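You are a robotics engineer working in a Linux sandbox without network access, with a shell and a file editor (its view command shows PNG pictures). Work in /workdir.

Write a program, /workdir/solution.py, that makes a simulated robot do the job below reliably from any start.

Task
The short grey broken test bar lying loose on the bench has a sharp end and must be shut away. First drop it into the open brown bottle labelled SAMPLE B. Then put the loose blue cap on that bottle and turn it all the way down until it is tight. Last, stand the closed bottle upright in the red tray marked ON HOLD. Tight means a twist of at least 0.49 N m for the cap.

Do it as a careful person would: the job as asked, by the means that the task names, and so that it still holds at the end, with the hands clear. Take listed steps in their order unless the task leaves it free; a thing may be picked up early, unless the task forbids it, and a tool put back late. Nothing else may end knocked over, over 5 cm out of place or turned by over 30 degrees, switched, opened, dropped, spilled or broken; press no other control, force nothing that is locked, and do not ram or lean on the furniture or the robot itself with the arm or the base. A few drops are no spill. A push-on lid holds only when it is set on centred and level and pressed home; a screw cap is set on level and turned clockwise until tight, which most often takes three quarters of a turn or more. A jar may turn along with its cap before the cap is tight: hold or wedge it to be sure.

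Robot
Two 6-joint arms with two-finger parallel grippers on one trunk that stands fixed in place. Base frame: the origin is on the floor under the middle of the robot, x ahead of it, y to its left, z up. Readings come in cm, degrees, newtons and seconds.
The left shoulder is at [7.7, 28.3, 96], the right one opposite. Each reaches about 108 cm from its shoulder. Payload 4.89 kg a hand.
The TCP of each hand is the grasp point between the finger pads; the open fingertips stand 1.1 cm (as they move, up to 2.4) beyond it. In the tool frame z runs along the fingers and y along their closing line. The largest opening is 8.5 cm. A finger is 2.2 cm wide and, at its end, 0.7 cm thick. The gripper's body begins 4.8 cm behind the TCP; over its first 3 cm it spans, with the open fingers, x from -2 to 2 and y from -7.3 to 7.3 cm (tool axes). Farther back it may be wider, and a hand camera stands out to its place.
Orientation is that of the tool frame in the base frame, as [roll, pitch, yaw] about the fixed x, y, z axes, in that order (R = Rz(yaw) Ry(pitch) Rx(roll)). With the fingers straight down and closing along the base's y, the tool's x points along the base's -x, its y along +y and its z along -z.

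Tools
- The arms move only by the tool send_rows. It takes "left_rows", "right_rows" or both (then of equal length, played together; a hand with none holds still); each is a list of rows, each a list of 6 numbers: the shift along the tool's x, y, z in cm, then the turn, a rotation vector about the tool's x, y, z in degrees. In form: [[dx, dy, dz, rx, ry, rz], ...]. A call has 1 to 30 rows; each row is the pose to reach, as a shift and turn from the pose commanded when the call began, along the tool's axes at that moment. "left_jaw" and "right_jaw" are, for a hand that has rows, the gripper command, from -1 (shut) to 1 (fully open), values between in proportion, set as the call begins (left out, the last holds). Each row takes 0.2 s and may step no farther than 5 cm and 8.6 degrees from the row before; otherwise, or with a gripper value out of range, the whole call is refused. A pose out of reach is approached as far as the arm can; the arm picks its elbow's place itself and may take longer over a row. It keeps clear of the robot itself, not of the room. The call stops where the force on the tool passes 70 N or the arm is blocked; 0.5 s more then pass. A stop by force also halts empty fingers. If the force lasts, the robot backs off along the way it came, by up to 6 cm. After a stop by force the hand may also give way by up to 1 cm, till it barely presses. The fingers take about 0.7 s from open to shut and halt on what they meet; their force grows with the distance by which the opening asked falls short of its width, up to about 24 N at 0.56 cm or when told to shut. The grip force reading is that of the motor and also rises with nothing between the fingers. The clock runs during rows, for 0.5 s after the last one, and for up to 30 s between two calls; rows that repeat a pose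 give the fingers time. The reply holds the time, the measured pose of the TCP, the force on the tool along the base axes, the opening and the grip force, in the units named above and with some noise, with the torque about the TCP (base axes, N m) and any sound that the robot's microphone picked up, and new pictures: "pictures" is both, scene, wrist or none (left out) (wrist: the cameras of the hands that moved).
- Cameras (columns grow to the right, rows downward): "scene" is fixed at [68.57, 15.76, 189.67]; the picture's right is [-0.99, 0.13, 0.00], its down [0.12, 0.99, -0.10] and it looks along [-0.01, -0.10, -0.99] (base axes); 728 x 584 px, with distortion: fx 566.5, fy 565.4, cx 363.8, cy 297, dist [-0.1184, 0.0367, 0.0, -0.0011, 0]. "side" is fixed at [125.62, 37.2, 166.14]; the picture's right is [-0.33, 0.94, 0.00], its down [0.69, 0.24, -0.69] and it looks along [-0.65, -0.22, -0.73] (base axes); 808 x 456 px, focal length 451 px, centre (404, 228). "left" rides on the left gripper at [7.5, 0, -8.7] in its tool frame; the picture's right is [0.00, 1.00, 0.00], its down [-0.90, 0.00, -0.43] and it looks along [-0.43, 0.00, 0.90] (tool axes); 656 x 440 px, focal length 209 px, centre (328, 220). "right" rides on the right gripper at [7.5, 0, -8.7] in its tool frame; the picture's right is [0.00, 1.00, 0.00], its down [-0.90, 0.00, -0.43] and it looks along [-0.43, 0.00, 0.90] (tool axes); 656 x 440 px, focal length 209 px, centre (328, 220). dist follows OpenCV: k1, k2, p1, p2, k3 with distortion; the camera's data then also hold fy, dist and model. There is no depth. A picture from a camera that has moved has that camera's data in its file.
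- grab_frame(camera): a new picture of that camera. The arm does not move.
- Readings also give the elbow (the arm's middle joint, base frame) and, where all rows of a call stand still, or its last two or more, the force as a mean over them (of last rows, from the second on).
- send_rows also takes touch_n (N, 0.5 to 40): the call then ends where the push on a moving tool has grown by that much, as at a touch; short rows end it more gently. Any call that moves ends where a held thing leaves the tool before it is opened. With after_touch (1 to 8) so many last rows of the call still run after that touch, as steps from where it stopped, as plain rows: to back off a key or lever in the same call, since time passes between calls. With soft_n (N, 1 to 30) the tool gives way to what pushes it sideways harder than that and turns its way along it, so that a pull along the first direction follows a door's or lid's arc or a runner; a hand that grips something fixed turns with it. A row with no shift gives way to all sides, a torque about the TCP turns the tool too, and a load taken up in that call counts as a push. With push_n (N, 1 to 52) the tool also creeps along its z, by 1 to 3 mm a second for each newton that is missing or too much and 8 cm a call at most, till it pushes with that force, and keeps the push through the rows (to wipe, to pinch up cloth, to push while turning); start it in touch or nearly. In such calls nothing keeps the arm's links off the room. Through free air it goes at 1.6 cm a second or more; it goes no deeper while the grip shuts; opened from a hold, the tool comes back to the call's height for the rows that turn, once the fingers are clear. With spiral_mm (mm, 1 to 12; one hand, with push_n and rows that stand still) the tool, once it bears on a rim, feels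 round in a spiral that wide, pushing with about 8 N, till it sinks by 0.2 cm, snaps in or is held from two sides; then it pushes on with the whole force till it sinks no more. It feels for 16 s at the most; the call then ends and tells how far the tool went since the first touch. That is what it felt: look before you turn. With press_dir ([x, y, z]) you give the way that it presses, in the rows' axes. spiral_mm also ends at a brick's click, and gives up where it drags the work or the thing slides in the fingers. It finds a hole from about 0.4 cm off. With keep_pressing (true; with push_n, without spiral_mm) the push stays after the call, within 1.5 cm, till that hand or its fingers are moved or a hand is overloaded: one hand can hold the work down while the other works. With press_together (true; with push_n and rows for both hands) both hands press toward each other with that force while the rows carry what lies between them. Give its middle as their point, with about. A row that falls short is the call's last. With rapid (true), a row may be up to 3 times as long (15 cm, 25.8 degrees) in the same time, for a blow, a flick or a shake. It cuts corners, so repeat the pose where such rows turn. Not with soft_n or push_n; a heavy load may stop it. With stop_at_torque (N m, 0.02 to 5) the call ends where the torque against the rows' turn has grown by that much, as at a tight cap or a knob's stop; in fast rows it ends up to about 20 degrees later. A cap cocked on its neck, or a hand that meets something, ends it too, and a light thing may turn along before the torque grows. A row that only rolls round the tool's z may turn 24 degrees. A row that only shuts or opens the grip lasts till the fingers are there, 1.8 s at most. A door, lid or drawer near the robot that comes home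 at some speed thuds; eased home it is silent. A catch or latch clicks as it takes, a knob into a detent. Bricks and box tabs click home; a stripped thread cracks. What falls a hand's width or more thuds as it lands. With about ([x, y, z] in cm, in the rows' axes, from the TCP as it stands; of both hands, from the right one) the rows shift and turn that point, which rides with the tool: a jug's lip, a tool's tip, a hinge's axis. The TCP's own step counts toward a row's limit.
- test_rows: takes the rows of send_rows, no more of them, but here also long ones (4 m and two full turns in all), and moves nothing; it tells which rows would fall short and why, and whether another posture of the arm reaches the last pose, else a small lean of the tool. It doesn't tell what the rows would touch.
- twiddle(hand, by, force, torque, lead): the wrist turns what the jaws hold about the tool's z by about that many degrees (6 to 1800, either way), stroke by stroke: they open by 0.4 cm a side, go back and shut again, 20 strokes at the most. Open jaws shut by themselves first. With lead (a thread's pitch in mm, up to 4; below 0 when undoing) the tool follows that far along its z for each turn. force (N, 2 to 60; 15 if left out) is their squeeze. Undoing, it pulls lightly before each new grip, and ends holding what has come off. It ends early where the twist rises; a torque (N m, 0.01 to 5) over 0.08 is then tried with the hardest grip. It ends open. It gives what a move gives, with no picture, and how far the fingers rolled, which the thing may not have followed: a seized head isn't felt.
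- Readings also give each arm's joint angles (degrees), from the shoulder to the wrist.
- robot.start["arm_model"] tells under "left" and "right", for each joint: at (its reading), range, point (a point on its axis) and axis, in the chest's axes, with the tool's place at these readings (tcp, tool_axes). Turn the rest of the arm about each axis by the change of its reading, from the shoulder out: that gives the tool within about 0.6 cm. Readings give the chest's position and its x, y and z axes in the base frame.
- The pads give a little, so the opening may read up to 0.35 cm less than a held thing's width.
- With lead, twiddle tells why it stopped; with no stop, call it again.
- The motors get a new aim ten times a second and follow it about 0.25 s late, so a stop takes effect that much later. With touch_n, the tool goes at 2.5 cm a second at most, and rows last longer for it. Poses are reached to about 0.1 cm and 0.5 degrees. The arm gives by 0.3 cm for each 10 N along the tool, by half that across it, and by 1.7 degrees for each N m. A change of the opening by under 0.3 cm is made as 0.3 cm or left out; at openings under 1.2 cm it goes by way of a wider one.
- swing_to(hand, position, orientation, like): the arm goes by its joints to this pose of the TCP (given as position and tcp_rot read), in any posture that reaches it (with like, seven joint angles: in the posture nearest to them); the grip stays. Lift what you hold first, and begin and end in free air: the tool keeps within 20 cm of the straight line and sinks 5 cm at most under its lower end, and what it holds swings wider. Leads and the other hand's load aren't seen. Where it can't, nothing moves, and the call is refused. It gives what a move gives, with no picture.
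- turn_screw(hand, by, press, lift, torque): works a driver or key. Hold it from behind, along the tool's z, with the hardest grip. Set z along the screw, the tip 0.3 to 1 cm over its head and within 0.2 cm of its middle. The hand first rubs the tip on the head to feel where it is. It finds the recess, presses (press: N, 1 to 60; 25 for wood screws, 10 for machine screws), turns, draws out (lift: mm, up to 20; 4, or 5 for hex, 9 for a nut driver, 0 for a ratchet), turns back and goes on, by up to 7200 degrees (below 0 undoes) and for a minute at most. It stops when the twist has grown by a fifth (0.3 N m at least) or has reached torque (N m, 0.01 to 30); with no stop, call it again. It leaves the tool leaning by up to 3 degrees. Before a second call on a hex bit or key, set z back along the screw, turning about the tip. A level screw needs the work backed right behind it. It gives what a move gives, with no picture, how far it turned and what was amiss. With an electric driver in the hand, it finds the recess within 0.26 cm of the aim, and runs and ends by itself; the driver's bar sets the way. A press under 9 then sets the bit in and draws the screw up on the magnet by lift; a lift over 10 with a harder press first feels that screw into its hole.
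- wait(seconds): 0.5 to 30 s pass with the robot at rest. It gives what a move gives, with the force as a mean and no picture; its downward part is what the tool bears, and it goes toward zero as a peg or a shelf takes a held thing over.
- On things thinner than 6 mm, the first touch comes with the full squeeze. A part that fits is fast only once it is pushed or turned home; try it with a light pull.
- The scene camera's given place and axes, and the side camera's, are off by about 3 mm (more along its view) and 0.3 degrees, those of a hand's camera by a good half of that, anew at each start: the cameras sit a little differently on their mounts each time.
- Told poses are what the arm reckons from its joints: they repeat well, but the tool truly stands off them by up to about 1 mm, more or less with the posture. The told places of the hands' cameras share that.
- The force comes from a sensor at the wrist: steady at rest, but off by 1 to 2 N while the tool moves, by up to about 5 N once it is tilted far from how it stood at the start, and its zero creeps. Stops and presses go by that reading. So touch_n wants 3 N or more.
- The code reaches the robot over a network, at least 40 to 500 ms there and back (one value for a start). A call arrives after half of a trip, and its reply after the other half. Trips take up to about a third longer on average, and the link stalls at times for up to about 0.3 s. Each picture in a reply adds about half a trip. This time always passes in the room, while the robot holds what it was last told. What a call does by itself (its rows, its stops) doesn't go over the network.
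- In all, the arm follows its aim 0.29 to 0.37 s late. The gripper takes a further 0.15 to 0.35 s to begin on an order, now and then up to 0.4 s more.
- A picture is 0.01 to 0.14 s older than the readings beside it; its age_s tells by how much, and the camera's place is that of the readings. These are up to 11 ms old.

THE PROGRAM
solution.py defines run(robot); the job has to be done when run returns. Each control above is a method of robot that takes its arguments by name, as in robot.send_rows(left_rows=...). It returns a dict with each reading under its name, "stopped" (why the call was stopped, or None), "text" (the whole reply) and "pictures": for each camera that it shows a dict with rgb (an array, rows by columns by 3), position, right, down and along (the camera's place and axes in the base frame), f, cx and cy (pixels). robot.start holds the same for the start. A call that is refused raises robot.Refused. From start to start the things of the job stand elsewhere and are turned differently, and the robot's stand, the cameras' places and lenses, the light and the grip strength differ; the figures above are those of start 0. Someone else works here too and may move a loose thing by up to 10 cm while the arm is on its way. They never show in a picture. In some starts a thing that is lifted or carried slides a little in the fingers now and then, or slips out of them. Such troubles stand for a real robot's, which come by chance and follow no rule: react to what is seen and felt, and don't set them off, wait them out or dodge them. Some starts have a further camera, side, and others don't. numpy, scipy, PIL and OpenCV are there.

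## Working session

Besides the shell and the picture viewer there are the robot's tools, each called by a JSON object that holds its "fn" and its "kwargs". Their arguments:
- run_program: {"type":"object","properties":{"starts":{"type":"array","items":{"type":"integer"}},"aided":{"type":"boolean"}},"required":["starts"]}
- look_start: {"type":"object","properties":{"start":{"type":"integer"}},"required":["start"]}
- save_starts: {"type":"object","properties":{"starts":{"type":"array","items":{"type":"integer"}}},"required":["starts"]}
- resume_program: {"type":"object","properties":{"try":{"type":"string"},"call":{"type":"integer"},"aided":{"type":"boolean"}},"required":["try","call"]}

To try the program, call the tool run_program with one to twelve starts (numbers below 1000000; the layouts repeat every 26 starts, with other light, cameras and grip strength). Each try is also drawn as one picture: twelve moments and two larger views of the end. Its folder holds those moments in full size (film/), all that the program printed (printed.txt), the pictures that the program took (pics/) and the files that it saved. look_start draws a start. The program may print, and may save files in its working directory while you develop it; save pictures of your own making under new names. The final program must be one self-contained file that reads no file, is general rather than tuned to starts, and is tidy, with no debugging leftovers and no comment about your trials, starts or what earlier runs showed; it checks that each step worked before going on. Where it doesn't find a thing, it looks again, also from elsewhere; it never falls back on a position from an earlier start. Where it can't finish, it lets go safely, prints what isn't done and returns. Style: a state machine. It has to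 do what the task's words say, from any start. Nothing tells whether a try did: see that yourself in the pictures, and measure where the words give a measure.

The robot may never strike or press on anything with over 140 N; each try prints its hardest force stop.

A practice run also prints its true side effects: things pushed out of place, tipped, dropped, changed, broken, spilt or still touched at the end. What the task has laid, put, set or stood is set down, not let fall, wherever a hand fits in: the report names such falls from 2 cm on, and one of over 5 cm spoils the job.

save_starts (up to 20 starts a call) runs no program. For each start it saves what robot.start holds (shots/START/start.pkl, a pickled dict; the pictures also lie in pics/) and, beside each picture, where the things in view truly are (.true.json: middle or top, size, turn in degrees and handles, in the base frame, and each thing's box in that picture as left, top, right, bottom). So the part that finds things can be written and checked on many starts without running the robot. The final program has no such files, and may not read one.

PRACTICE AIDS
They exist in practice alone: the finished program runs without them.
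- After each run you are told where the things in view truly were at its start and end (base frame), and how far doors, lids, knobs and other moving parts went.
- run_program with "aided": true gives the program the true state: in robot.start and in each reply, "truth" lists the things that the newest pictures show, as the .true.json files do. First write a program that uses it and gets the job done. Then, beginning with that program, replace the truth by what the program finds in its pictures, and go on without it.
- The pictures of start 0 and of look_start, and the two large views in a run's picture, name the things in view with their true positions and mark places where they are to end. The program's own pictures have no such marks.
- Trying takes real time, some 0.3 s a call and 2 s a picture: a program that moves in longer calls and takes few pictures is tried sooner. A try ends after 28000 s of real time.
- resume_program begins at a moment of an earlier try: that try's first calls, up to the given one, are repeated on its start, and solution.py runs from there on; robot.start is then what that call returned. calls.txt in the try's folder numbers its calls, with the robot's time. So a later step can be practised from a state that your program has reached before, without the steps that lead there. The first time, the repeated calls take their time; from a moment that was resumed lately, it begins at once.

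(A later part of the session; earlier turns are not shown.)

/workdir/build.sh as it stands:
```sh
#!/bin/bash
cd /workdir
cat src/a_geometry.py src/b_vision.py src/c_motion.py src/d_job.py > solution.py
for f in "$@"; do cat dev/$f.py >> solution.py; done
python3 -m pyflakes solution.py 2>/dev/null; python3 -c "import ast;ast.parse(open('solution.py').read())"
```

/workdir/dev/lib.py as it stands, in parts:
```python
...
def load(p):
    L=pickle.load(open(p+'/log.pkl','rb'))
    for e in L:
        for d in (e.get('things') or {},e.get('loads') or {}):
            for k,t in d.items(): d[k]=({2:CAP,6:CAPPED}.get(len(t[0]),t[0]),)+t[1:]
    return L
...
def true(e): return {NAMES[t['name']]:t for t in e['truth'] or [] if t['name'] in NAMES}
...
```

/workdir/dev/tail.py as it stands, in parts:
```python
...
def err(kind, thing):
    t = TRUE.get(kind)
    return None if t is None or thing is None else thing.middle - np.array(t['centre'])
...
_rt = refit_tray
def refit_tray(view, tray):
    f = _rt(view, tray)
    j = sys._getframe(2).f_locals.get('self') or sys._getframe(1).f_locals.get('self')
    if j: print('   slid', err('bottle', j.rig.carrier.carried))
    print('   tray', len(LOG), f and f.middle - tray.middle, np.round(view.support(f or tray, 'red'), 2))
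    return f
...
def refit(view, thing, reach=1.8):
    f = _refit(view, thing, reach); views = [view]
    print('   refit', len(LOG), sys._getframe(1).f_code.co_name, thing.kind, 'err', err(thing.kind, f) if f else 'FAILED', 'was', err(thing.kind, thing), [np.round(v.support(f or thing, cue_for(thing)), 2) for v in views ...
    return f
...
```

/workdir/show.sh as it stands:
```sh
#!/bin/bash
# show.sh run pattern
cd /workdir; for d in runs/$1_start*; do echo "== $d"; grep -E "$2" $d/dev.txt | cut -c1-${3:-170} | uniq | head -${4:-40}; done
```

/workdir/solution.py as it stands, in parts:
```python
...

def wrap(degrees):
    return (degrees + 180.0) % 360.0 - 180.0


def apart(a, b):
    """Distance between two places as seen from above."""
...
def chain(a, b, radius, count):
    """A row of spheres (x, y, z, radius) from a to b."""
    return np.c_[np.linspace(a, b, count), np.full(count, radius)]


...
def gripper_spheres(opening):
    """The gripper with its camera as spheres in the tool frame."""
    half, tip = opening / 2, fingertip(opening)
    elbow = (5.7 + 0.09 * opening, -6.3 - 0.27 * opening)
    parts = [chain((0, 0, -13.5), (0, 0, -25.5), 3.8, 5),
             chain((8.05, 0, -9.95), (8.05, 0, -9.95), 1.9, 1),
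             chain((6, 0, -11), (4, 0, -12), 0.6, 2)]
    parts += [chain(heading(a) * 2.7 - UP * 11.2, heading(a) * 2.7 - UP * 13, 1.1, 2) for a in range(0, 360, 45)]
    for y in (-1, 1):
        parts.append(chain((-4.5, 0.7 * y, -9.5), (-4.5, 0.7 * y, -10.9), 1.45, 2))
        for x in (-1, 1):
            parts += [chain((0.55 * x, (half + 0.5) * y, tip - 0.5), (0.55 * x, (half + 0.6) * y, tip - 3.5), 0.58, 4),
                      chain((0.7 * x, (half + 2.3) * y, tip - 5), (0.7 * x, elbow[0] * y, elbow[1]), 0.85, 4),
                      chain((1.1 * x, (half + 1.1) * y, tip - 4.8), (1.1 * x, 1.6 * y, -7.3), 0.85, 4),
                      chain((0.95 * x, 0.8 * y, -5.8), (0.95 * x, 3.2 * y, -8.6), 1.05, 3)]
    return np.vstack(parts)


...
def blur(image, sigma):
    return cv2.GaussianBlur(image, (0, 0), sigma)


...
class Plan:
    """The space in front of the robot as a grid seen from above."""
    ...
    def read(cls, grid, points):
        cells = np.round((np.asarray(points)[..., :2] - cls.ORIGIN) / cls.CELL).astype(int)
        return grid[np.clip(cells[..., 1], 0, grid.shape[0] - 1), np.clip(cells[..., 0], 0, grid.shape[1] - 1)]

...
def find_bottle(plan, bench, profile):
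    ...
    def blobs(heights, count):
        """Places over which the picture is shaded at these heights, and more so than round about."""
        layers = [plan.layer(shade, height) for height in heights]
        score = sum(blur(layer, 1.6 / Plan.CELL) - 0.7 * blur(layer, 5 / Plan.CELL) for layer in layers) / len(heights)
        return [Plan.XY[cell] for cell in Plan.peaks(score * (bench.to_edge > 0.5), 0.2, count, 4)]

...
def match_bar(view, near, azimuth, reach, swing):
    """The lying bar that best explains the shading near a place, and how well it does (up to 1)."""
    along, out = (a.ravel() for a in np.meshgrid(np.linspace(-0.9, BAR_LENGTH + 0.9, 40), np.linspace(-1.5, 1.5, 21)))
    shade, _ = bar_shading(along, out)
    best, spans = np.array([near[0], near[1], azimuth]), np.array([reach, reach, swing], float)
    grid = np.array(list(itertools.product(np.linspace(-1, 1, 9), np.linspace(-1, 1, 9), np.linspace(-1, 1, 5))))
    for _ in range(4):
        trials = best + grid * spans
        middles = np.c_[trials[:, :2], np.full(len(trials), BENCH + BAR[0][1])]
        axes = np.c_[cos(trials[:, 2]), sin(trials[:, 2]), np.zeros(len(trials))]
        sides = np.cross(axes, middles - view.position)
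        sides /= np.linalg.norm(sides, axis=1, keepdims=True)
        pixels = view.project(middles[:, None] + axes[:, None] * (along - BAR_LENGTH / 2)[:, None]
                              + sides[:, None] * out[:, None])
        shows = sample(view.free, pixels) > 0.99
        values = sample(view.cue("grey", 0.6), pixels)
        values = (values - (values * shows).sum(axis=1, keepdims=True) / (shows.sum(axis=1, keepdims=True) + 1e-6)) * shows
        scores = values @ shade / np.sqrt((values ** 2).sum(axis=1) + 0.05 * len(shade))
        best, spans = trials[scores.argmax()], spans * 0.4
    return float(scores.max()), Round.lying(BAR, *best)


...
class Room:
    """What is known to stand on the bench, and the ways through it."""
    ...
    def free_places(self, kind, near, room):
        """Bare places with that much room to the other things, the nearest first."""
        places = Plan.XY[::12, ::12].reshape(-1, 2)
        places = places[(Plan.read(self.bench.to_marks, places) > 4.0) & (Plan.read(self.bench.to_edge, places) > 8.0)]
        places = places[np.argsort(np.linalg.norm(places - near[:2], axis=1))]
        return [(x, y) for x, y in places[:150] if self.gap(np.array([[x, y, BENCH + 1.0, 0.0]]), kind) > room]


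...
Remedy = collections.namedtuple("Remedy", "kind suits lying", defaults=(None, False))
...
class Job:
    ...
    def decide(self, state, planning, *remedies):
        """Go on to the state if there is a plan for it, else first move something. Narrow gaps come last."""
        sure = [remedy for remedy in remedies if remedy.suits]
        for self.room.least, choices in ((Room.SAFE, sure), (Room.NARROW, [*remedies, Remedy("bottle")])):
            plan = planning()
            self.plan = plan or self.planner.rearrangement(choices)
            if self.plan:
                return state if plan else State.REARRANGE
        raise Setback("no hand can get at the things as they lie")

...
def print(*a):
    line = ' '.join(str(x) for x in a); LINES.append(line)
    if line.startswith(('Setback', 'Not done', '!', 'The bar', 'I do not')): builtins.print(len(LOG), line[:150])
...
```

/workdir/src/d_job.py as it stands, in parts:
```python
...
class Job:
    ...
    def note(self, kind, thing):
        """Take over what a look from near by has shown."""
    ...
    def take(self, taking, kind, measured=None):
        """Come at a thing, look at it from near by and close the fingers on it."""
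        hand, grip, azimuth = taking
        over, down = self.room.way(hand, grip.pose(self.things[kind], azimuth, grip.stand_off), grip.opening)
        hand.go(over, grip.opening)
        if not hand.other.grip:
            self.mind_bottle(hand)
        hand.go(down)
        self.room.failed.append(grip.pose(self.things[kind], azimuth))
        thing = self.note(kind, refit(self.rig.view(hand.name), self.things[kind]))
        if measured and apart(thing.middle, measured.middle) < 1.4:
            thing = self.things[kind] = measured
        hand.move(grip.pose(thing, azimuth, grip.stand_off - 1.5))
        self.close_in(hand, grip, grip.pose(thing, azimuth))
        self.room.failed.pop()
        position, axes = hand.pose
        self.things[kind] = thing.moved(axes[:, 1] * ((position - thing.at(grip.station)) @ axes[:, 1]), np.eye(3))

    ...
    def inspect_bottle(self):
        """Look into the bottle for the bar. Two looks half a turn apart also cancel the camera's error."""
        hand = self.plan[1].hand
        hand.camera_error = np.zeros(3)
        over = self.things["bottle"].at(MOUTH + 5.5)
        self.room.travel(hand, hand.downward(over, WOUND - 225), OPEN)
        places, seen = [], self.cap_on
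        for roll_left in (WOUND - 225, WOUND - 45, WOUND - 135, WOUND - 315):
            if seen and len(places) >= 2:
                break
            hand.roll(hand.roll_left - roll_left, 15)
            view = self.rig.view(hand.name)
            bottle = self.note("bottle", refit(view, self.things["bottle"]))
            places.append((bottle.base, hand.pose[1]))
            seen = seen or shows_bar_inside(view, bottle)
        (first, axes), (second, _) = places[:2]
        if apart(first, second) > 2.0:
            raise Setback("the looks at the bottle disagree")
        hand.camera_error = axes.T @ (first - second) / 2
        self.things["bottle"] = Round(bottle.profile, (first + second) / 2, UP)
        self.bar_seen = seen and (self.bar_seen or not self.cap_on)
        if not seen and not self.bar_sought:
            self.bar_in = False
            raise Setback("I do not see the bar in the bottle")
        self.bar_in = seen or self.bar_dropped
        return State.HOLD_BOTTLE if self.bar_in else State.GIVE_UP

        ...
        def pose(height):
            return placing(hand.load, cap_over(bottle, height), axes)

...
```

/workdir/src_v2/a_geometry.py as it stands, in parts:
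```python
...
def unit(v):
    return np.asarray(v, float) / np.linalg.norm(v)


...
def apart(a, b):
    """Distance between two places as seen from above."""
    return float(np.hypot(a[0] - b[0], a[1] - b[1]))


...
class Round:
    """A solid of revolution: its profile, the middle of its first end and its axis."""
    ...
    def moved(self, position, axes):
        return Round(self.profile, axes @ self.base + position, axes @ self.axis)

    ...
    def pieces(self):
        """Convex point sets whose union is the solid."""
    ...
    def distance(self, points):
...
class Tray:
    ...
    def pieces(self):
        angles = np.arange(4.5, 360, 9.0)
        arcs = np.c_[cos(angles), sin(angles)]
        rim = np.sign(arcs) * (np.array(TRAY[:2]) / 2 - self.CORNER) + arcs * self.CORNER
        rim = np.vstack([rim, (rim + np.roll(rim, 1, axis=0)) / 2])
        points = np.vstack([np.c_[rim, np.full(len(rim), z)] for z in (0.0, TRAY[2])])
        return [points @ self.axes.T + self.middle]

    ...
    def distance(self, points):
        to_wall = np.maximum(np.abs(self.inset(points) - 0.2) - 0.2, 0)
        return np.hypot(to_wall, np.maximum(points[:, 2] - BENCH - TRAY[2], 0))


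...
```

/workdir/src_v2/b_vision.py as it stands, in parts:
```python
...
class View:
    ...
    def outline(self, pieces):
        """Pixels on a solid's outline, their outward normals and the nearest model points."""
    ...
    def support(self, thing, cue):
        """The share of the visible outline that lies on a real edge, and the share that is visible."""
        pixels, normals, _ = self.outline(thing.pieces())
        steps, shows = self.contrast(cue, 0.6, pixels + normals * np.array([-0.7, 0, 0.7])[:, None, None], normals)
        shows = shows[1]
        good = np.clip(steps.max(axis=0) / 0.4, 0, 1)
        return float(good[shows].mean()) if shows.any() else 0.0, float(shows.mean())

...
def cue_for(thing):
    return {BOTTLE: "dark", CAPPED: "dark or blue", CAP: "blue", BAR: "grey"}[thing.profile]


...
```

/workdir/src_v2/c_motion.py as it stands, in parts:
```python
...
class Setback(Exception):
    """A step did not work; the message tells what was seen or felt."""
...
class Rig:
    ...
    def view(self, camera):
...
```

```bash
cd /workdir && ./build.sh && awk 'length>118{print FILENAME": "FNR": "length}' src/*.py; python3 -m pyflakes solution.py; python3 - <<'E'
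import ast,re,collections
s=open('/workdir/solution.py').read(); t=ast.parse(s)
names=[]
for n in ast.walk(t):
    if isinstance(n,(ast.FunctionDef,ast.ClassDef)): names.append(n.name)
    if isinstance(n,ast.Assign):
        for x in n.targets:
            for y in ast.walk(x):
                if isinstance(y,ast.Name): names.append(y.id)
                if isinstance(y,ast.Attribute): names.append(y.attr)
for n in sorted(set(names)):
    c=len(re.findall(r'\b'+n+r'\b',s))
    if c<2: print(n,c)
# unused locals / args
for f in ast.walk(t):
    if isinstance(f,ast.FunctionDef):
        loads={y.id for y in ast.walk(f) if isinstance(y,ast.Name) and isinstance(y.ctx,ast.Load)}
        st={y.id for y in ast.walk(f) if isinstance(y,ast.Name) and isinstance(y.ctx,ast.Store)}|{a.arg for a in f.args.args}
        u=st-loads-{'_','self','cls'}
        if u: print(f.name,u)
E
grep -n "#" solution.py | grep -v -- "-----" | cut -c1-150
```

```text
src/a_geometry.py: 205: 119
src/b_vision.py: 291: 119
src/b_vision.py: 329: 123
src/c_motion.py: 351: 119
aim_bar 1
choose 1
drop_bar 1
give_up 1
grip_cap 1
hold_bottle 1
inspect_bottle 1
rearrange 1
report 1
set_cap 1
store_bottle 1
survey 1
take_bar 1
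take_bottle 1
take_cap 1
turn_cap 1
wrap 1
17:BENCH = 80.0                         # height of the bench top
18:FARTHEST = 112.0                     # no hand gets to anything farther ahead
19:OPEN = 8.5                           # the widest opening of the fingers
22:# Round things: (distance along the axis from the broad or open end, radius).
27:TRAY = (16.0, 14.0, 3.0)             # length, width, height
32:CAP_SEAT = 12.0                      # height of the cap's rim over the bottle's foot before it is turned
221:        self.side = -np.sign(axis[0][2])                  # +1 for the left arm
795:WOUND = 325          # clockwise turn that is left in a wrist that is wound back
834:        self.grip = None                     # how the fingers are closed on something
835:        self.load = None                     # what they have lifted, in the tool frame
836:        self.camera_error = np.zeros(3)      # in the tool frame
1010:        self.least = self.SAFE       # the narrowest gap that a hand is sent through
1011:        self.failed = []             # poses in which taking a thing did not work
1106:BAR_DEPTH = 4.6                      # how far the bar is put into the bottle before it is let go
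1107:TRAY_HOVER = 4.7                     # how high the bottle is carried over the tray's floor
1108:WORK_PLACE = np.array([74.0, 0.0])   # where both hands have the easiest reach
1111:# To bring a thing, standing or lying, to a place where suits() holds.
1241:TIGHT = 0.49                         # the twist that the task asks for
1242:TWIST_AIM = 0.68                     # leaves a margin for friction and the sensor's error
1270:    MOST_VISITS = 18                 # of any one state
1271:    MOST_SEARCHES = 4                # in vain, one after another
1278:        self.bar_in = False          # believed to be in the bottle
1279:        self.bar_dropped = False     # let go inside the mouth
1280:        self.bar_sought = False      # looked for all over the bench in vain
1281:        self.bar_seen = False        # seen in the bottle
1283:        self.turned = 0.0            # how far the cap has been turned on
1284:        self.refuted = []            # things as they seemed from afar, but not from near by
1285:        self.load_setbacks = 0       # since the load was lifted
1303:    # -- looking
1373:        if cap and known and apart(cap.middle, known.middle) < 2.0:      # its posture shows better from near by
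1376:        if missing == ["bar"] and not self.refuted:                      # it may be in the bottle
1415:    # -- deciding
1463:    # -- handling
1531:    # -- the bar
1576:    # -- the cap
1675:    # -- the tray
1703:    # -- the end, and what went wrong
python3.13: No module named pyflakes
```

```bash
cd /workdir && python3 - <<'E'
from dev.ed import *
sub('A','''def wrap(degrees):
    return (degrees + 180.0) % 360.0 - 180.0


''','')
sub('A','''            parts += [chain((0.55 * x, (half + 0.5) * y, tip - 0.5), (0.55 * x, (half + 0.6) * y, tip - 3.5), 0.58, 4),
''','''            parts += [chain((0.55 * x, (half + 0.5) * y, tip - 0.5),
                            (0.55 * x, (half + 0.6) * y, tip - 3.5), 0.58, 4),
''')
sub('V','''        score = sum(blur(layer, 1.6 / Plan.CELL) - 0.7 * blur(layer, 5 / Plan.CELL) for layer in layers) / len(heights)
''','''        score = np.mean([blur(layer, 1.6 / Plan.CELL) - 0.7 * blur(layer, 5 / Plan.CELL) for layer in layers], axis=0)
''')
sub('V','''        values = (values - (values * shows).sum(axis=1, keepdims=True) / (shows.sum(axis=1, keepdims=True) + 1e-6)) * shows
''','''        means = (values * shows).sum(axis=1) / (shows.sum(axis=1) + 1e-6)
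        values = (values - means[:, None]) * shows
''')
sub('M','''        places = places[(Plan.read(self.bench.to_marks, places) > 4.0) & (Plan.read(self.bench.to_edge, places) > 8.0)]
''','''        places = places[Plan.read((self.bench.to_marks > 4.0) & (self.bench.to_edge > 8.0), places)]
''')
sub('J','''        for self.room.least, choices in ((Room.SAFE, sure), (Room.NARROW, [*remedies, Remedy("bottle")])):
            plan = planning()
''','''        for least, choices in ((Room.SAFE, sure), (Room.NARROW, [*remedies, Remedy("bottle")])):
            self.room.least = least
            plan = planning()
''')
E
./build.sh tail; awk 'length>118{print FILENAME": "FNR": "length}' src/*.py; grep -n "wrap(" solution.py dev/*.py | head -3
```

```text
(no output)
```

{"fn": "run_program", "kwargs": {"starts": [58,59,60,61,62,63,64,65,1066,2067,3068,4069]}}

```text
start 58: the program ran to its end; ended at 225 s after 105 calls; force stops 0; side effects: none; picture: runs/025_start58/film.png
truly, at the start (base frame, cm): pulled bar half middle [75.0, 22.1, 80.8], turned 90.0 degrees; lab bottle middle [74.4, 3.4, 86.8], turned 8.0 degrees; red hold tray middle [102.4, 17.7, 81.5], turned 163.0 degrees
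truly, at the end (base frame, cm): lab bottle middle [100.8, 17.7, 87.2], turned 34.0 degrees; red hold tray middle [102.4, 17.7, 81.5], turned 163.0 degrees
truly, parts that move: third gauging bench drawer slides from 0 (shut) to 380 (open) mm: 0 at the start, 0 to 0 on the way, 0 at the end; fourth gauging bench top drawer slides from 0 (shut) to 380 (open) mm: 0 at the start, 0 to 0 on the way, 0 at the end; fourth gauging bench middle drawer slides from 0 (shut) to 380 (open) mm: 0 at the start, 0 to 0 on the way, 0 at the end

start 59: the program ran to its end; ended at 223 s after 105 calls; force stops 0; side effects: none; picture: runs/025_start59/film.png
truly, at the start (base frame, cm): pulled bar half middle [75.0, 12.0, 80.8], turned 90.0 degrees; lab bottle middle [72.5, 1.2, 86.8], turned 170.0 degrees; red hold tray middle [102.5, 4.5, 81.5], turned 152.0 degrees
truly, at the end (base frame, cm): lab bottle middle [102.6, 4.7, 87.2], turned 175.0 degrees; red hold tray middle [102.5, 4.5, 81.5], turned 152.0 degrees
truly, parts that move: third gauging bench drawer slides from 0 (shut) to 380 (open) mm: 0 at the start, 0 to 0 on the way, 0 at the end; fourth gauging bench top drawer slides from 0 (shut) to 380 (open) mm: 0 at the start, 0 to 0 on the way, 0 at the end; fourth gauging bench middle drawer slides from 0 (shut) to 380 (open) mm: 0 at the start, 0 to 0 on the way, 0 at the end

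start 60: the program ran to its end; ended at 225 s after 107 calls; force stops 0; side effects: none; picture: runs/025_start60/film.png
truly, at the start (base frame, cm): pulled bar half middle [75.0, 17.0, 80.8], turned 90.0 degrees; lab bottle middle [64.2, -6.5, 86.8], turned -132.0 degrees; red hold tray middle [91.8, 6.0, 81.5], turned -75.0 degrees
truly, at the end (base frame, cm): lab bottle middle [91.6, 5.8, 87.2], turned -135.0 degrees; red hold tray middle [91.8, 6.0, 81.5], turned -75.0 degrees
truly, parts that move: third gauging bench drawer slides from 0 (shut) to 380 (open) mm: 0 at the start, 0 to 0 on the way, 0 at the end; fourth gauging bench top drawer slides from 0 (shut) to 380 (open) mm: 0 at the start, 0 to 0 on the way, 0 at the end; fourth gauging bench middle drawer slides from 0 (shut) to 380 (open) mm: 0 at the start, 0 to 0 on the way, 0 at the end

start 61: the program ran to its end; ended at 218 s after 106 calls; force stops 0; side effects: none; picture: runs/025_start61/film.png
truly, at the start (base frame, cm): pulled bar half middle [75.0, 22.0, 80.8], turned 90.0 degrees; lab bottle middle [71.0, 7.9, 86.8], turned 80.0 degrees; red hold tray middle [98.8, 12.2, 81.5], turned 164.0 degrees
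truly, at the end (base frame, cm): lab bottle middle [99.0, 12.0, 87.2], turned 88.0 degrees; red hold tray middle [98.8, 12.2, 81.5], turned 164.0 degrees
truly, parts that move: third gauging bench drawer slides from 0 (shut) to 380 (open) mm: 0 at the start, 0 to 0 on the way, 0 at the end; fourth gauging bench top drawer slides from 0 (shut) to 380 (open) mm: 0 at the start, 0 to 0 on the way, 0 at the end; fourth gauging bench middle drawer slides from 0 (shut) to 380 (open) mm: 0 at the start, 0 to 0 on the way, 0 at the end

start 62: the program ran to its end; ended at 225 s after 108 calls; force stops 0; side effects: none; picture: runs/025_start62/film.png
truly, at the start (base frame, cm): pulled bar half middle [75.0, 22.1, 80.8], turned 90.0 degrees; lab bottle middle [66.6, 0.7, 86.8], turned 55.0 degrees; red hold tray middle [90.9, 11.8, 81.5], turned -79.0 degrees
truly, at the end (base frame, cm): lab bottle middle [90.2, 12.2, 87.2], turned 69.0 degrees; red hold tray middle [90.9, 11.8, 81.5], turned -79.0 degrees
truly, parts that move: third gauging bench drawer slides from 0 (shut) to 380 (open) mm: 0 at the start, 0 to 0 on the way, 0 at the end; fourth gauging bench top drawer slides from 0 (shut) to 380 (open) mm: 0 at the start, 0 to 0 on the way, 0 at the end; fourth gauging bench middle drawer slides from 0 (shut) to 380 (open) mm: 0 at the start, 0 to 0 on the way, 0 at the end

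start 63: the program ran to its end; ended at 229 s after 106 calls; force stops 0; side effects: none; picture: runs/025_start63/film.png
truly, at the start (base frame, cm): pulled bar half middle [80.0, 17.0, 80.8], turned 90.0 degrees; lab bottle middle [71.6, -10.0, 86.8], turned 69.0 degrees; red hold tray middle [99.3, 9.4, 81.5], turned -78.0 degrees
truly, at the end (base frame, cm): lab bottle middle [98.5, 8.6, 87.2], turned 69.0 degrees; red hold tray middle [99.3, 9.4, 81.5], turned -78.0 degrees
truly, parts that move: third gauging bench drawer slides from 0 (shut) to 380 (open) mm: 0 at the start, 0 to 0 on the way, 0 at the end; fourth gauging bench top drawer slides from 0 (shut) to 380 (open) mm: 0 at the start, 0 to 0 on the way, 0 at the end; fourth gauging bench middle drawer slides from 0 (shut) to 380 (open) mm: 0 at the start, 0 to 0 on the way, 0 at the end

start 64: the program ran to its end; ended at 299 s after 120 calls; force stops 0; side effects: none; picture: runs/025_start64/film.png
truly, at the start (base frame, cm): pulled bar half middle [75.0, 22.0, 80.8], turned 90.0 degrees; lab bottle middle [84.9, -1.5, 86.8], turned 99.0 degrees; red hold tray middle [90.5, 17.9, 81.5], turned -16.0 degrees
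truly, at the end (base frame, cm): lab bottle middle [90.7, 18.9, 87.2], turned 105.0 degrees; red hold tray middle [90.5, 17.9, 81.5], turned -16.0 degrees
truly, parts that move: third gauging bench drawer slides from 0 (shut) to 380 (open) mm: 0 at the start, 0 to 0 on the way, 0 at the end; fourth gauging bench top drawer slides from 0 (shut) to 380 (open) mm: 0 at the start, 0 to 0 on the way, 0 at the end; fourth gauging bench middle drawer slides from 0 (shut) to 380 (open) mm: 0 at the start, 0 to 0 on the way, 0 at the end

start 65: the program ran to its end; ended at 224 s after 108 calls; force stops 0; side effects: none; picture: runs/025_start65/film.png
truly, at the start (base frame, cm): pulled bar half middle [75.0, 17.0, 80.8], turned 90.0 degrees; lab bottle middle [65.9, -10.3, 86.8], turned 42.0 degrees; red hold tray middle [90.9, 9.9, 81.5], turned -5.0 degrees
truly, at the end (base frame, cm): lab bottle middle [90.4, 10.5, 87.2], turned 29.0 degrees; red hold tray middle [90.9, 9.9, 81.5], turned -5.0 degrees
truly, parts that move: third gauging bench drawer slides from 0 (shut) to 380 (open) mm: 0 at the start, 0 to 0 on the way, 0 at the end; fourth gauging bench top drawer slides from 0 (shut) to 380 (open) mm: 0 at the start, 0 to 0 on the way, 0 at the end; fourth gauging bench middle drawer slides from 0 (shut) to 380 (open) mm: 0 at the start, 0 to 0 on the way, 0 at the end

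start 1066: the program ran to its end; ended at 292 s after 117 calls; force stops 0; side effects: none; picture: runs/025_start1066/film.png
truly, at the start (base frame, cm): pulled bar half middle [75.0, 22.0, 80.8], turned 90.0 degrees; lab bottle middle [68.3, 13.1, 86.8], turned -1.0 degrees; red hold tray middle [93.3, 13.9, 81.5], turned -5.0 degrees
truly, at the end (base frame, cm): lab bottle middle [93.3, 14.6, 87.2], turned -2.0 degrees; red hold tray middle [93.3, 13.9, 81.5], turned -5.0 degrees
truly, parts that move: third gauging bench drawer slides from 0 (shut) to 380 (open) mm: 0 at the start, 0 to 0 on the way, 0 at the end; fourth gauging bench top drawer slides from 0 (shut) to 380 (open) mm: 0 at the start, 0 to 0 on the way, 0 at the end; fourth gauging bench middle drawer slides from 0 (shut) to 380 (open) mm: 0 at the start, 0 to 0 on the way, 0 at the end

start 2067: the program ran to its end; ended at 221 s after 106 calls; force stops 0; side effects: none; picture: runs/025_start2067/film.png
truly, at the start (base frame, cm): pulled bar half middle [75.0, 17.0, 80.8], turned 90.0 degrees; lab bottle middle [65.9, -10.3, 86.8], turned 42.0 degrees; red hold tray middle [90.9, 9.9, 81.5], turned -5.0 degrees; cap middle [77.0, -10.0, 81.3], turned 90.0 degrees
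truly, at the end (base frame, cm): lab bottle middle [90.5, 10.3, 87.2], turned 29.0 degrees; red hold tray middle [90.9, 9.9, 81.5], turned -5.0 degrees
truly, parts that move: third gauging bench drawer slides from 0 (shut) to 380 (open) mm: 0 at the start, 0 to 0 on the way, 0 at the end; fourth gauging bench top drawer slides from 0 (shut) to 380 (open) mm: 0 at the start, 0 to 0 on the way, 0 at the end; fourth gauging bench middle drawer slides from 0 (shut) to 380 (open) mm: 0 at the start, 0 to 0 on the way, 0 at the end

start 3068: the program ran to its end; ended at 240 s after 106 calls; force stops 0; side effects: none; picture: runs/025_start3068/film.png
truly, at the start (base frame, cm): pulled bar half middle [75.0, 22.0, 80.8], turned 90.0 degrees; lab bottle middle [68.3, 13.1, 86.8], turned -1.0 degrees; red hold tray middle [93.3, 13.9, 81.5], turned -5.0 degrees
truly, at the end (base frame, cm): lab bottle middle [92.9, 13.9, 87.2], turned 4.0 degrees; red hold tray middle [93.3, 13.9, 81.5], turned -5.0 degrees
truly, parts that move: third gauging bench drawer slides from 0 (shut) to 380 (open) mm: 0 at the start, 0 to 0 on the way, 0 at the end; fourth gauging bench top drawer slides from 0 (shut) to 380 (open) mm: 0 at the start, 0 to 0 on the way, 0 at the end; fourth gauging bench middle drawer slides from 0 (shut) to 380 (open) mm: 0 at the start, 0 to 0 on the way, 0 at the end

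start 4069: the program ran to its end; ended at 256 s after 108 calls; force stops 0; side effects: none; picture: runs/025_start4069/film.png
truly, at the start (base frame, cm): pulled bar half middle [75.0, 17.0, 80.8], turned 90.0 degrees; lab bottle middle [65.9, -10.3, 86.8], turned 42.0 degrees; red hold tray middle [90.9, 9.9, 81.5], turned -5.0 degrees
truly, at the end (base frame, cm): lab bottle middle [90.7, 9.7, 87.2], turned 30.0 degrees; red hold tray middle [90.9, 9.9, 81.5], turned -5.0 degrees
truly, parts that move: third gauging bench drawer slides from 0 (shut) to 380 (open) mm: 0 at the start, 0 to 0 on the way, 0 at the end; fourth gauging bench top drawer slides from 0 (shut) to 380 (open) mm: 0 at the start, 0 to 0 on the way, 0 at the end; fourth gauging bench middle drawer slides from 0 (shut) to 380 (open) mm: 0 at the start, 0 to 0 on the way, 0 at the end
```

```bash
cd /workdir && ./show.sh 025 "Setback|@|Not done|^!|FAILED|REARRANGE" 150 20; cut -c1-200 runs/025_start1066/dev.txt | grep -vE "refit" | head -50; for d in runs/025_*; do grep "   turn " $d/dev.txt | tail -1; done
```

```text
== runs/025_start1066
   @ 53 141.0 ['the right tool went since the first touch: [0.07, 0.63, 0.0]']
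   @ 58 164.1 ['the right tool went since the first touch: [0.03, 0.61, 0.0]']
   @ 63 184.1 ['the right tool went since the first touch: [-0.34, 0.19, -1.56]', 'stopped in row 3 (right hand): it sank and bears again, or is held 
== runs/025_start2067
== runs/025_start3068
   @ 23 52.8 ['heard: thud']
   @ 53 131.1 ['the right tool went since the first touch: [0.14, 0.06, -1.55]', 'stopped in row 3 (right hand): it sank and bears again, or is held f
== runs/025_start4069
   @ 24 56.4 ['heard: thud']
   @ 54 136.0 ['the right tool went since the first touch: [-0.07, -0.07, -1.56]', 'stopped in row 3 (right hand): it sank and bears again, or is held
== runs/025_start58
== runs/025_start59
== runs/025_start60
   @ 24 50.1 ['heard: thud']
   @ 53 121.4 ['the right tool went since the first touch: [-0.14, -0.07, -1.56]', 'stopped in row 3 (right hand): it sank and bears again, or is held
== runs/025_start61
   @ 53 118.7 ['the right tool went since the first touch: [0.06, 0.13, -1.55]', 'stopped in row 3 (right hand): it sank and bears again, or is held f
== runs/025_start62
   @ 55 123.7 ['the right tool went since the first touch: [-0.03, 0.17, -1.56]', 'stopped in row 3 (right hand): it sank and bears again, or is held 
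== runs/025_start63
== runs/025_start64
REARRANGE
   @ 67 179.5 ['the right tool went since the first touch: [-0.1, -0.13, -1.56]', 'stopped in row 3 (right hand): it sank and bears again, or is held 
== runs/025_start65
   @ 54 121.1 ['the right tool went since the first touch: [0.06, 0.18, -1.54]', 'stopped in row 3 (right hand): it sank and bears again, or is held f
SURVEY
   t 5.5 n 3 {'bottle': ([68.8, 13.5, 86.8], [0.0, 0.0, 1.0]), 'cap': ([77.5, -4.8, 81.3], [0.0, 0.0, 1.0]), 'bar': ([75.6, 22.5, 80.8], [-0.0, -1.0, 0.0])} tray [93.99 14.31] cap_on False
CHOOSE
   plan ('left', 100, 3.4, -16)
TAKE_BAR
AIM_BAR
   held 18 belief err None true tilt None fit err None fit pitch 1.5
DROP_BAR
SURVEY
   t 62.5 n 27 {'bottle': ([68.8, 13.5, 86.8], [0.0, 0.0, 1.0]), 'cap': ([77.5, -4.8, 81.3], [0.0, 0.0, 1.0])} tray [93.97 14.31] cap_on False
CHOOSE
   plan [('left', 65, 5.6, -24), ('right', 0, 1.3, 174)]
INSPECT_BOTTLE
HOLD_BOTTLE
TAKE_CAP
SET_CAP
   @ 53 141.0 ['the right tool went since the first touch: [0.07, 0.63, 0.0]']
   @ 58 164.1 ['the right tool went since the first touch: [0.03, 0.61, 0.0]']
   @ 63 184.1 ['the right tool went since the first touch: [-0.34, 0.19, -1.56]', 'stopped in row 3 (right hand): it sank and bears again, or is held from two sides; the commanded pose is now t']
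TURN_CAP
GRIP_CAP
TURN_CAP
   turn 400.0 [68.5  12.85 94.16] [0.01 0.29 0.35] [ 0.2  -0.34 -0.35] 30.3
   turn 420.0 [68.5  12.84 94.16] [0.02 0.38 0.49] [ 0.18 -0.32 -0.48] 30.3
   turn 426.0 [68.56 12.8  94.16] [-0.01  0.27  0.79] [ 0.22 -0.2  -0.8 ] 30.4
SURVEY
   t 253.1 n 99 {'bottle': ([69.1, 13.2, 87.1], [0.0, 0.0, 1.0])} tray [93.98 14.31] cap_on True
CHOOSE
   plan [('left', 55, 7.0, -25), ([94.0, 14.3, 87.5], [0.0, 0.0, 1.0])]
TAKE_BOTTLE
STORE_BOTTLE
   slid None
   tray 111 [0. 0. 0.] [1.   0.92]
SURVEY
   t 291.4 n 117 {'bottle': ([93.9, 14.9, 87.1], [0.0, 0.0, 1.0])} tray [93.97 14.31] cap_on True
CHOOSE
   plan [('left', 55, 7.0, -25), ([94.0, 14.3, 87.5], [0.0, 0.0, 1.0])]
REPORT
Done: put the bar into the bottle.
Done: turn the cap tight.
Done: stand the bottle in the red tray.
   turn 426.0 [68.56 12.8  94.16] [-0.01  0.27  0.79] [ 0.22 -0.2  -0.8 ] 30.4
   turn 420.0 [ 65.83 -10.44  94.13] [-0.29  0.2   0.68] [ 0.04  0.04 -0.6 ] 28.8
   turn 420.0 [68.42 13.2  94.25] [0.01 0.33 0.68] [-0.18 -0.34 -0.66] 26.7
   turn 420.0 [ 65.92 -10.31  94.19] [-0.11  0.48  0.67] [ 0.17 -0.19 -0.41] 28.4
   turn 420.0 [74.47  3.42 94.11] [-0.29 -0.2   0.79] [ 0.    0.23 -0.53] 35.6
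   turn 420.0 [72.42  1.21 94.22] [-0.1   0.34  0.73] [ 0.32  0.17 -0.78] 36.9
   turn 426.0 [64.08 -6.52 94.18] [-0.08  0.55  0.9 ] [ 0.3   0.02 -0.94] 44.3
   turn 420.0 [71.32  7.95 94.18] [-0.12 -0.04  0.76] [-0.1   0.2  -0.63] 30.0
   turn 420.0 [66.63  0.69 94.23] [0.08 0.11 0.74] [-0.08 -0.29 -0.44] 33.8
   turn 420.0 [ 71.54 -10.2   94.19] [-0.14  0.04  0.78] [ 0.73  0.6  -0.3 ] 41.8
   turn 420.0 [69.65  8.66 94.2 ] [-0.17  0.08  0.78] [ 0.   -0.27 -0.6 ] 36.0
   turn 426.0 [ 65.88 -10.17  94.18] [0.17 0.28 0.78] [ 0.    0.14 -0.92] 37.0
```

```bash
cd /workdir && grep -E "refit" runs/025_start1066/dev.txt | cut -c1-150; python3 - <<'E'
from dev.lib import *
L=load('runs/025_start1066')
for e in L[28:68]:
    r=e['readings']; b=e['things'].get('bottle'); c=e['things'].get('cap')
    ld={h:Round(*l).moved(*pose(e,h)).base for h,l in e['loads'].items()}
    print(e['n'],[w for w in e['who'] if w not in('send','go','follow','wrapped','attempt','run','call','<module>')][:3],'R',np.array(r['right_position']),r['right_gripper_width'],'F',np.array(r['right_contact_force']),'L',np.array(r['left_position']),'b',b and b[1][:2],'c',c and c[1][:2],ld.get('right'))
E
```

```text
   refit 5 mind_bottle bottle err None was None [array([0.82, 1.  ])]
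   refit 7 take bar err None was None [array([0.86, 1.  ])]
   refit 16 triangulate bottle err None was None [array([0.89, 0.37])]
   refit 16 triangulate bottle err None was None [array([0.94, 1.  ])]
   refit 22 drop_bar bottle err None was None [array([0.93, 0.92])]
   refit 30 inspect_bottle bottle err None was None [array([0.99, 1.  ])]
   refit 32 inspect_bottle bottle err None was None [array([0.94, 1.  ])]
   refit 36 mind_bottle bottle err None was None [array([0.88, 0.81])]
   refit 38 take bottle err None was None [array([0.96, 1.  ])]
   refit 45 take cap err None was None [array([1., 1.])]
   refit 101 mind_bottle bottle err None was None [array([0.9, 1. ])]
   refit 103 take bottle err None was None [array([0.96, 1.  ])]
28 ['roll', 'inspect_bottle', '_run_code'] R [68.94 13.38 99.08] 8.5 F [-0.1 -0.4  0. ] L [ 40.05  42.07 114.93] b [68.75 13.47] c [77.46 -4.78] None
29 ['view', 'inspect_bottle', '_run_code'] R [68.94 13.38 99.08] 8.5 F [-0.1 -0.4  0. ] L [ 40.05  42.07 114.93] b [68.75 13.47] c [77.46 -4.78] None
30 ['roll', 'inspect_bottle', '_run_code'] R [68.94 13.35 99.04] 8.5 F [-0.3 -0.4 -0.3] L [ 40.05  42.08 114.93] b [68.15 13.13] c [77.46 -4.78] None
31 ['view', 'inspect_bottle', '_run_code'] R [68.94 13.35 99.04] 8.5 F [-0.3 -0.4 -0.3] L [ 40.05  42.08 114.93] b [68.15 13.13] c [77.46 -4.78] None
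32 ['travel', 'park', 'hold_bottle'] R [ 46.18 -30.53 112.54] 8.5 F [-0.1  0.2 -0.3] L [ 40.05  42.07 114.93] b [68.26 13.23] c [77.46 -4.78] None
33 ['travel', 'park', 'hold_bottle'] R [ 40.07 -42.05 115.08] 8.5 F [-0.1  0.1 -0.2] L [ 40.05  42.08 114.93] b [68.26 13.23] c [77.46 -4.78] None
34 ['take', 'hold_bottle'] R [ 40.07 -42.05 115.08] 8.5 F [ 0.  -0.2  0.3] L [ 60.44  16.86 103.06] b [68.26 13.23] c [77.46 -4.78] None
35 ['view', 'mind_bottle', 'take'] R [ 40.07 -42.05 115.08] 8.5 F [ 0.  -0.2  0.3] L [ 60.44  16.86 103.06] b [68.26 13.23] c [77.46 -4.78] None
36 ['take', 'hold_bottle'] R [ 40.08 -42.05 115.08] 8.5 F [-0.1 -0.2  0. ] L [60.44 16.79 89.57] b [68.26 13.23] c [77.46 -4.78] None
37 ['view', 'take', 'hold_bottle'] R [ 40.08 -42.05 115.08] 8.5 F [-0.1 -0.2  0. ] L [60.44 16.79 89.57] b [68.26 13.23] c [77.46 -4.78] None
38 ['move', 'take', 'hold_bottle'] R [ 40.08 -42.04 115.08] 8.5 F [-0.1  0.1  0. ] L [62.93 15.27 88.99] b [69.49 12.33] c [77.46 -4.78] None
39 ['feel', 'close_in', 'take'] R [ 40.07 -42.05 115.08] 8.5 F [-0.1 -0.1  0.1] L [69.03 12.59 85.87] b [69.49 12.33] c [77.46 -4.78] None
40 ['set_fingers', 'close_on', 'close_in'] R [ 40.08 -42.05 115.08] 8.5 F [ 0.  -0.2 -0.1] L [69.09 12.53 85.81] b [69.49 12.33] c [77.46 -4.78] None
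41 ['take', 'pick_up', 'take_cap'] R [ 64.51 -17.62 107.01] 6.44 F [-0.7 -1.  -0.2] L [69.09 12.53 85.81] b [69.49 12.35] c [77.46 -4.78] None
42 ['take', 'pick_up', 'take_cap'] R [ 77.45  -4.82 102.92] 6.44 F [-0.5 -1.1 -0.2] L [69.09 12.53 85.8 ] b [69.49 12.35] c [77.46 -4.78] None
43 ['take', 'pick_up', 'take_cap'] R [77.55 -4.73 87.59] 6.4 F [-0.2 -0.3  0.1] L [69.09 12.53 85.81] b [69.49 12.35] c [77.46 -4.78] None
44 ['view', 'take', 'pick_up'] R [77.55 -4.73 87.59] 6.4 F [-0.2 -0.3  0.1] L [69.09 12.53 85.81] b [69.49 12.35] c [77.46 -4.78] None
45 ['move', 'take', 'pick_up'] R [76.98 -4.83 86.02] 6.4 F [ 0.2 -0.5  0.6] L [69.09 12.53 85.8 ] b [69.49 12.35] c [76.97 -4.88] None
46 ['feel', 'close_in', 'take'] R [76.96 -4.92 82.53] 6.4 F [-0.2 -0.3  0. ] L [69.09 12.53 85.8 ] b [69.49 12.35] c [76.97 -4.88] None
47 ['set_fingers', 'close_on', 'close_in'] R [76.96 -4.92 82.56] 4.68 F [-0.1 -0.7 -0.3] L [69.09 12.53 85.8 ] b [69.49 12.35] c [76.97 -4.88] None
48 ['pick_up', 'take_cap'] R [76.95 -4.9  83.5 ] 4.68 F [-0.5 -0.2 -1. ] L [69.09 12.53 85.8 ] b [69.49 12.35] c None [76.96 -4.9  80.94]
49 ['travel', 'set_cap'] R [69.48 12.3  98.12] 4.68 F [ 0.1 -0.7 -0.1] L [69.09 12.52 85.8 ] b [69.49 12.35] c None [69.5  12.31 95.56]
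50 ['move', 'set_cap'] R [69.48 12.39 97.71] 4.68 F [-0.4 -0.6  0.2] L [69.09 12.52 85.8 ] b [69.49 12.35] c None [69.5  12.37 95.15]
51 ['feel', 'set_cap'] R [69.5  12.4  96.15] 4.68 F [-0.3 -0.8  1. ] L [69.09 12.53 85.8 ] b [69.49 12.35] c None [69.49 12.4  93.59]
52 ['set_cap', '_run_code', '_run_module_as_main'] R [69.58 13.02 96.16] 4.68 F [-3.7 -0.6  8. ] L [69.11 12.55 85.81] b [69.49 12.35] c None [69.57 13.02 93.6 ]
53 ['move', 'set_cap'] R [69.63 13.   97.15] 4.68 F [ 0.  -0.4 -0.7] L [69.08 12.51 85.8 ] b [69.49 12.35] c None [69.62 13.   94.59]
54 ['move', 'set_cap'] R [69.65 13.   97.68] 4.68 F [-0.1 -0.4 -1.1] L [69.09 12.53 85.8 ] b [69.49 12.35] c None [69.65 13.   95.12]
55 ['move', 'set_cap'] R [70.06 12.11 97.7 ] 4.68 F [-0.4  0.4 -0.6] L [69.09 12.53 85.81] b [69.49 12.35] c None [70.05 12.11 95.14]
56 ['feel', 'set_cap'] R [70.11 12.12 96.15] 4.68 F [ 0.1 -0.6  0.6] L [69.09 12.53 85.8 ] b [69.49 12.35] c None [70.13 12.13 93.59]
57 ['set_cap', '_run_code', '_run_module_as_main'] R [70.13 12.73 96.14] 4.68 F [-3.3 -1.1  8.1] L [69.11 12.55 85.81] b [69.49 12.35] c None [70.14 12.74 93.58]
58 ['move', 'set_cap'] R [70.23 12.81 97.19] 4.68 F [ 0.  -0.6 -1.4] L [69.08 12.51 85.8 ] b [69.49 12.35] c None [70.25 12.82 94.63]
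59 ['move', 'set_cap'] R [70.11 12.72 97.69] 4.68 F [-0.3 -0.1 -0.6] L [69.09 12.53 85.8 ] b [69.49 12.35] c None [70.13 12.73 95.13]
60 ['move', 'set_cap'] R [68.89 12.59 97.64] 4.68 F [ 0.1 -0.2 -0.6] L [69.09 12.53 85.8 ] b [69.49 12.35] c None [68.88 12.57 95.08]
61 ['feel', 'set_cap'] R [68.82 12.64 96.15] 4.68 F [-0.1 -0.2  0.5] L [69.09 12.53 85.8 ] b [69.49 12.35] c None [68.84 12.65 93.59]
62 ['set_cap', '_run_code', '_run_module_as_main'] R [68.49 12.82 94.6 ] 4.68 F [-1.  -1.6  1.8] L [69.07 12.54 85.8 ] b [69.49 12.35] c None [68.52 12.82 92.04]
63 ['turn_cap', '_run_code', '_run_module_as_main'] R [68.49 12.82 94.6 ] 4.68 F [-0.7 -1.2  0.7] L [69.06 12.54 85.8 ] b [69.49 12.35] c None None
64 ['roll', 'turn_cap', '_run_code'] R [68.5  12.84 94.57] 4.68 F [-0.9 -0.5  8.5] L [69.08 12.55 85.8 ] b [69.49 12.35] c None None
65 ['roll', 'turn_cap', '_run_code'] R [68.51 12.86 94.55] 4.68 F [-0.4 -1.1  9.3] L [69.08 12.55 85.8 ] b [69.49 12.35] c None None
66 ['roll', 'turn_cap', '_run_code'] R [68.46 12.82 94.52] 4.68 F [-0.3 -0.9  8.8] L [69.06 12.53 85.8 ] b [69.49 12.35] c None None
67 ['roll', 'turn_cap', '_run_code'] R [68.43 12.83 94.5 ] 4.68 F [-1.4 -0.6  7.8] L [69.04 12.53 85.81] b [69.49 12.35] c None None
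```

```bash
cd /workdir && python3 - <<'E'
from dev.lib import *
rows=[]
for p in sorted(glob.glob('runs/0*_start*')):
    if not os.path.exists(p+'/log.pkl') or p<'runs/015': continue
    L=load(p)
    for i,e in enumerate(L):
        if e['pictures'] and e['who'][1]=='take' and 'bottle' in e['things']:
            b=Round(*e['things']['bottle']); h=list(e['pictures'])[0]; P,R=pose(e,h)
            if not b.upright or abs(R[2,2])>0.8 or apart(P+R[:,2]*9.5,b.middle)>2: continue
            v=view(e); f=refit(v,b)
            if not f: continue
            t=true(e).get('bottle'); ref=np.array(t['centre']) if t else b.middle
            if not t and 'hold_bottle' not in e['who']: continue
            d=unit((b.middle-v.position)*[1,1,0]); err=f.middle-ref
            rows.append((round(err@d,2),round(np.cross(d,err)[2],2),p[5:],i,'T' if t else 'm',[w for w in e['who'] if w in('hold_bottle','take_bottle','rearrange')],round(v.support(f,cue_for(f))[0],2)))
            if p.endswith('1066') and 'hold_bottle' in e['who']:
                im=np.ascontiguousarray(v.picture['rgb'][...,::-1]).copy(); im=cv2.resize(im,None,fx=2,fy=2,interpolation=cv2.INTER_CUBIC)
                for th,col in ((f,(0,0,255)),(b,(0,255,0))):
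                    for q in v.outline(th.pieces())[0]: cv2.circle(im,tuple(int(x) for x in (q+0.5)*2),1,col,-1)
                cv2.imwrite('v/a.png',im[100:780,356:956])
rows.sort()
print(len(rows)); 
for r in rows[:5]+rows[-14:]: print(r)
a=np.array([r[:2] for r in rows]); print(a.mean(0),a.std(0),np.abs(a[:,1]).max())
E
```

```text
166
(np.float64(-0.04), np.float64(0.05), '021_start43', 37, 'm', ['hold_bottle'], 0.9)
(np.float64(-0.02), np.float64(-0.01), '021_start45', 51, 'm', ['hold_bottle'], 0.95)
(np.float64(0.07), np.float64(-0.02), '017_start9', 45, 'T', ['hold_bottle'], 0.96)
(np.float64(0.1), np.float64(0.04), '019_start8', 114, 'T', ['take_bottle'], 0.96)
(np.float64(0.13), np.float64(0.04), '019_start8', 13, 'T', ['hold_bottle'], 0.99)
(np.float64(0.97), np.float64(0.41), '015_start14', 41, 'T', ['rearrange'], 0.94)
(np.float64(0.99), np.float64(0.04), '022_start47', 37, 'm', ['hold_bottle'], 0.95)
(np.float64(1.0), np.float64(0.25), '019_start22', 168, 'T', ['take_bottle'], 0.93)
(np.float64(1.03), np.float64(0.2), '018_start13', 111, 'T', ['take_bottle'], 0.86)
(np.float64(1.04), np.float64(0.23), '017_start6', 46, 'T', ['hold_bottle'], 0.96)
(np.float64(1.06), np.float64(0.22), '017_start6', 13, 'T', ['hold_bottle'], 0.95)
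(np.float64(1.06), np.float64(0.28), '019_start22', 182, 'T', ['take_bottle'], 0.94)
(np.float64(1.08), np.float64(-0.2), '018_start11', 51, 'T', ['hold_bottle'], 0.94)
(np.float64(1.09), np.float64(0.28), '019_start22', 6, 'T', ['rearrange'], 0.86)
(np.float64(1.13), np.float64(0.07), '018_start13', 127, 'T', ['take_bottle'], 0.85)
(np.float64(1.17), np.float64(0.15), '025_start60', 37, 'm', ['hold_bottle'], 0.93)
(np.float64(1.21), np.float64(-0.06), '022_start52', 36, 'm', ['hold_bottle'], 0.9)
(np.float64(1.41), np.float64(0.25), '019_start23', 183, 'T', ['take_bottle'], 0.8)
(np.float64(1.49), np.float64(-0.32), '025_start1066', 37, 'm', ['hold_bottle'], 0.96)
[0.54 0.  ] [0.28 0.16] 0.48
```

View /workdir/v/a.png

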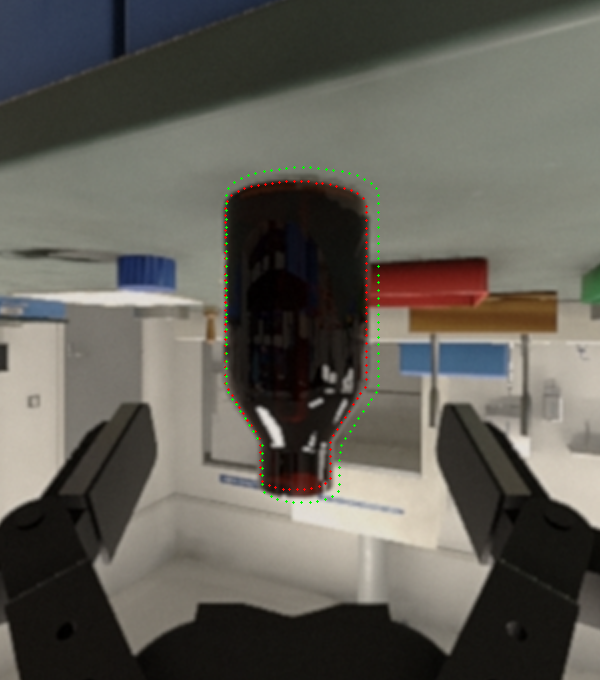

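```bash
cd /workdir && python3 - <<'E'
from dev.ed import *
sub('V','''def refit_tray(view, tray):''','''def in_line(view, seen, measured):
    """Whether a look bears out a measured place: closely in its bearing, roughly in its distance."""
    ray, offset = unit((measured.middle - view.position) * [1, 1, 0]), seen.middle - measured.middle
    return abs(np.cross(ray, offset)[2]) < 1.0 and -1.2 < ray @ offset < 2.4


def refit_tray(view, tray):''')
sub('J','''        thing = self.note(kind, refit(self.rig.view(hand.name), self.things[kind]))
        if measured and apart(thing.middle, measured.middle) < 1.4:
            thing = self.things[kind] = measured
''','''        view = self.rig.view(hand.name)
        thing = self.note(kind, refit(view, self.things[kind]))
        if measured:
            if not in_line(view, thing, measured):
                raise Setback(f"the {kind} is not where I measured it")
            thing = self.things[kind] = measured
''')
E
python3 - <<'E'
from dev.lib import *
# aim error of the cap: where the TCP was at the first touch, against where it was once the cap sat on the thread
out=[]
for p in sorted(glob.glob('runs/0*_start*')):
    if not os.path.exists(p+'/log.pkl') or p<'runs/021': continue
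    L=load(p)
    s=[e for e in L if 'set_cap' in e['who'] and 'feel' in e['who']]; t=[e for e in L if 'turn_cap' in e['who']]
    if not s or not t: continue
    h,=s[0]['loads']; o='left' if h=='right' else 'right'
    d=pose(t[-4],h)[0]-pose(s[0],h)[0]; a=unit(pose(s[0],o)[1][:,2]*[1,1,0])
    out.append((d@a,np.cross(a,d)[2],len(s))); 
    if len(s)>1 or np.hypot(*d[:2])>0.35: print(p,np.round(out[-1],2))
out=np.array(out); print(len(out),out.mean(0),out.std(0))
E
```

```text
runs/022_start46 [0.47 0.19 1.  ]
runs/025_start1066 [-1.01  0.01  3.  ]
38 [-0.03 -0.    1.05] [0.21 0.1  0.32]
```

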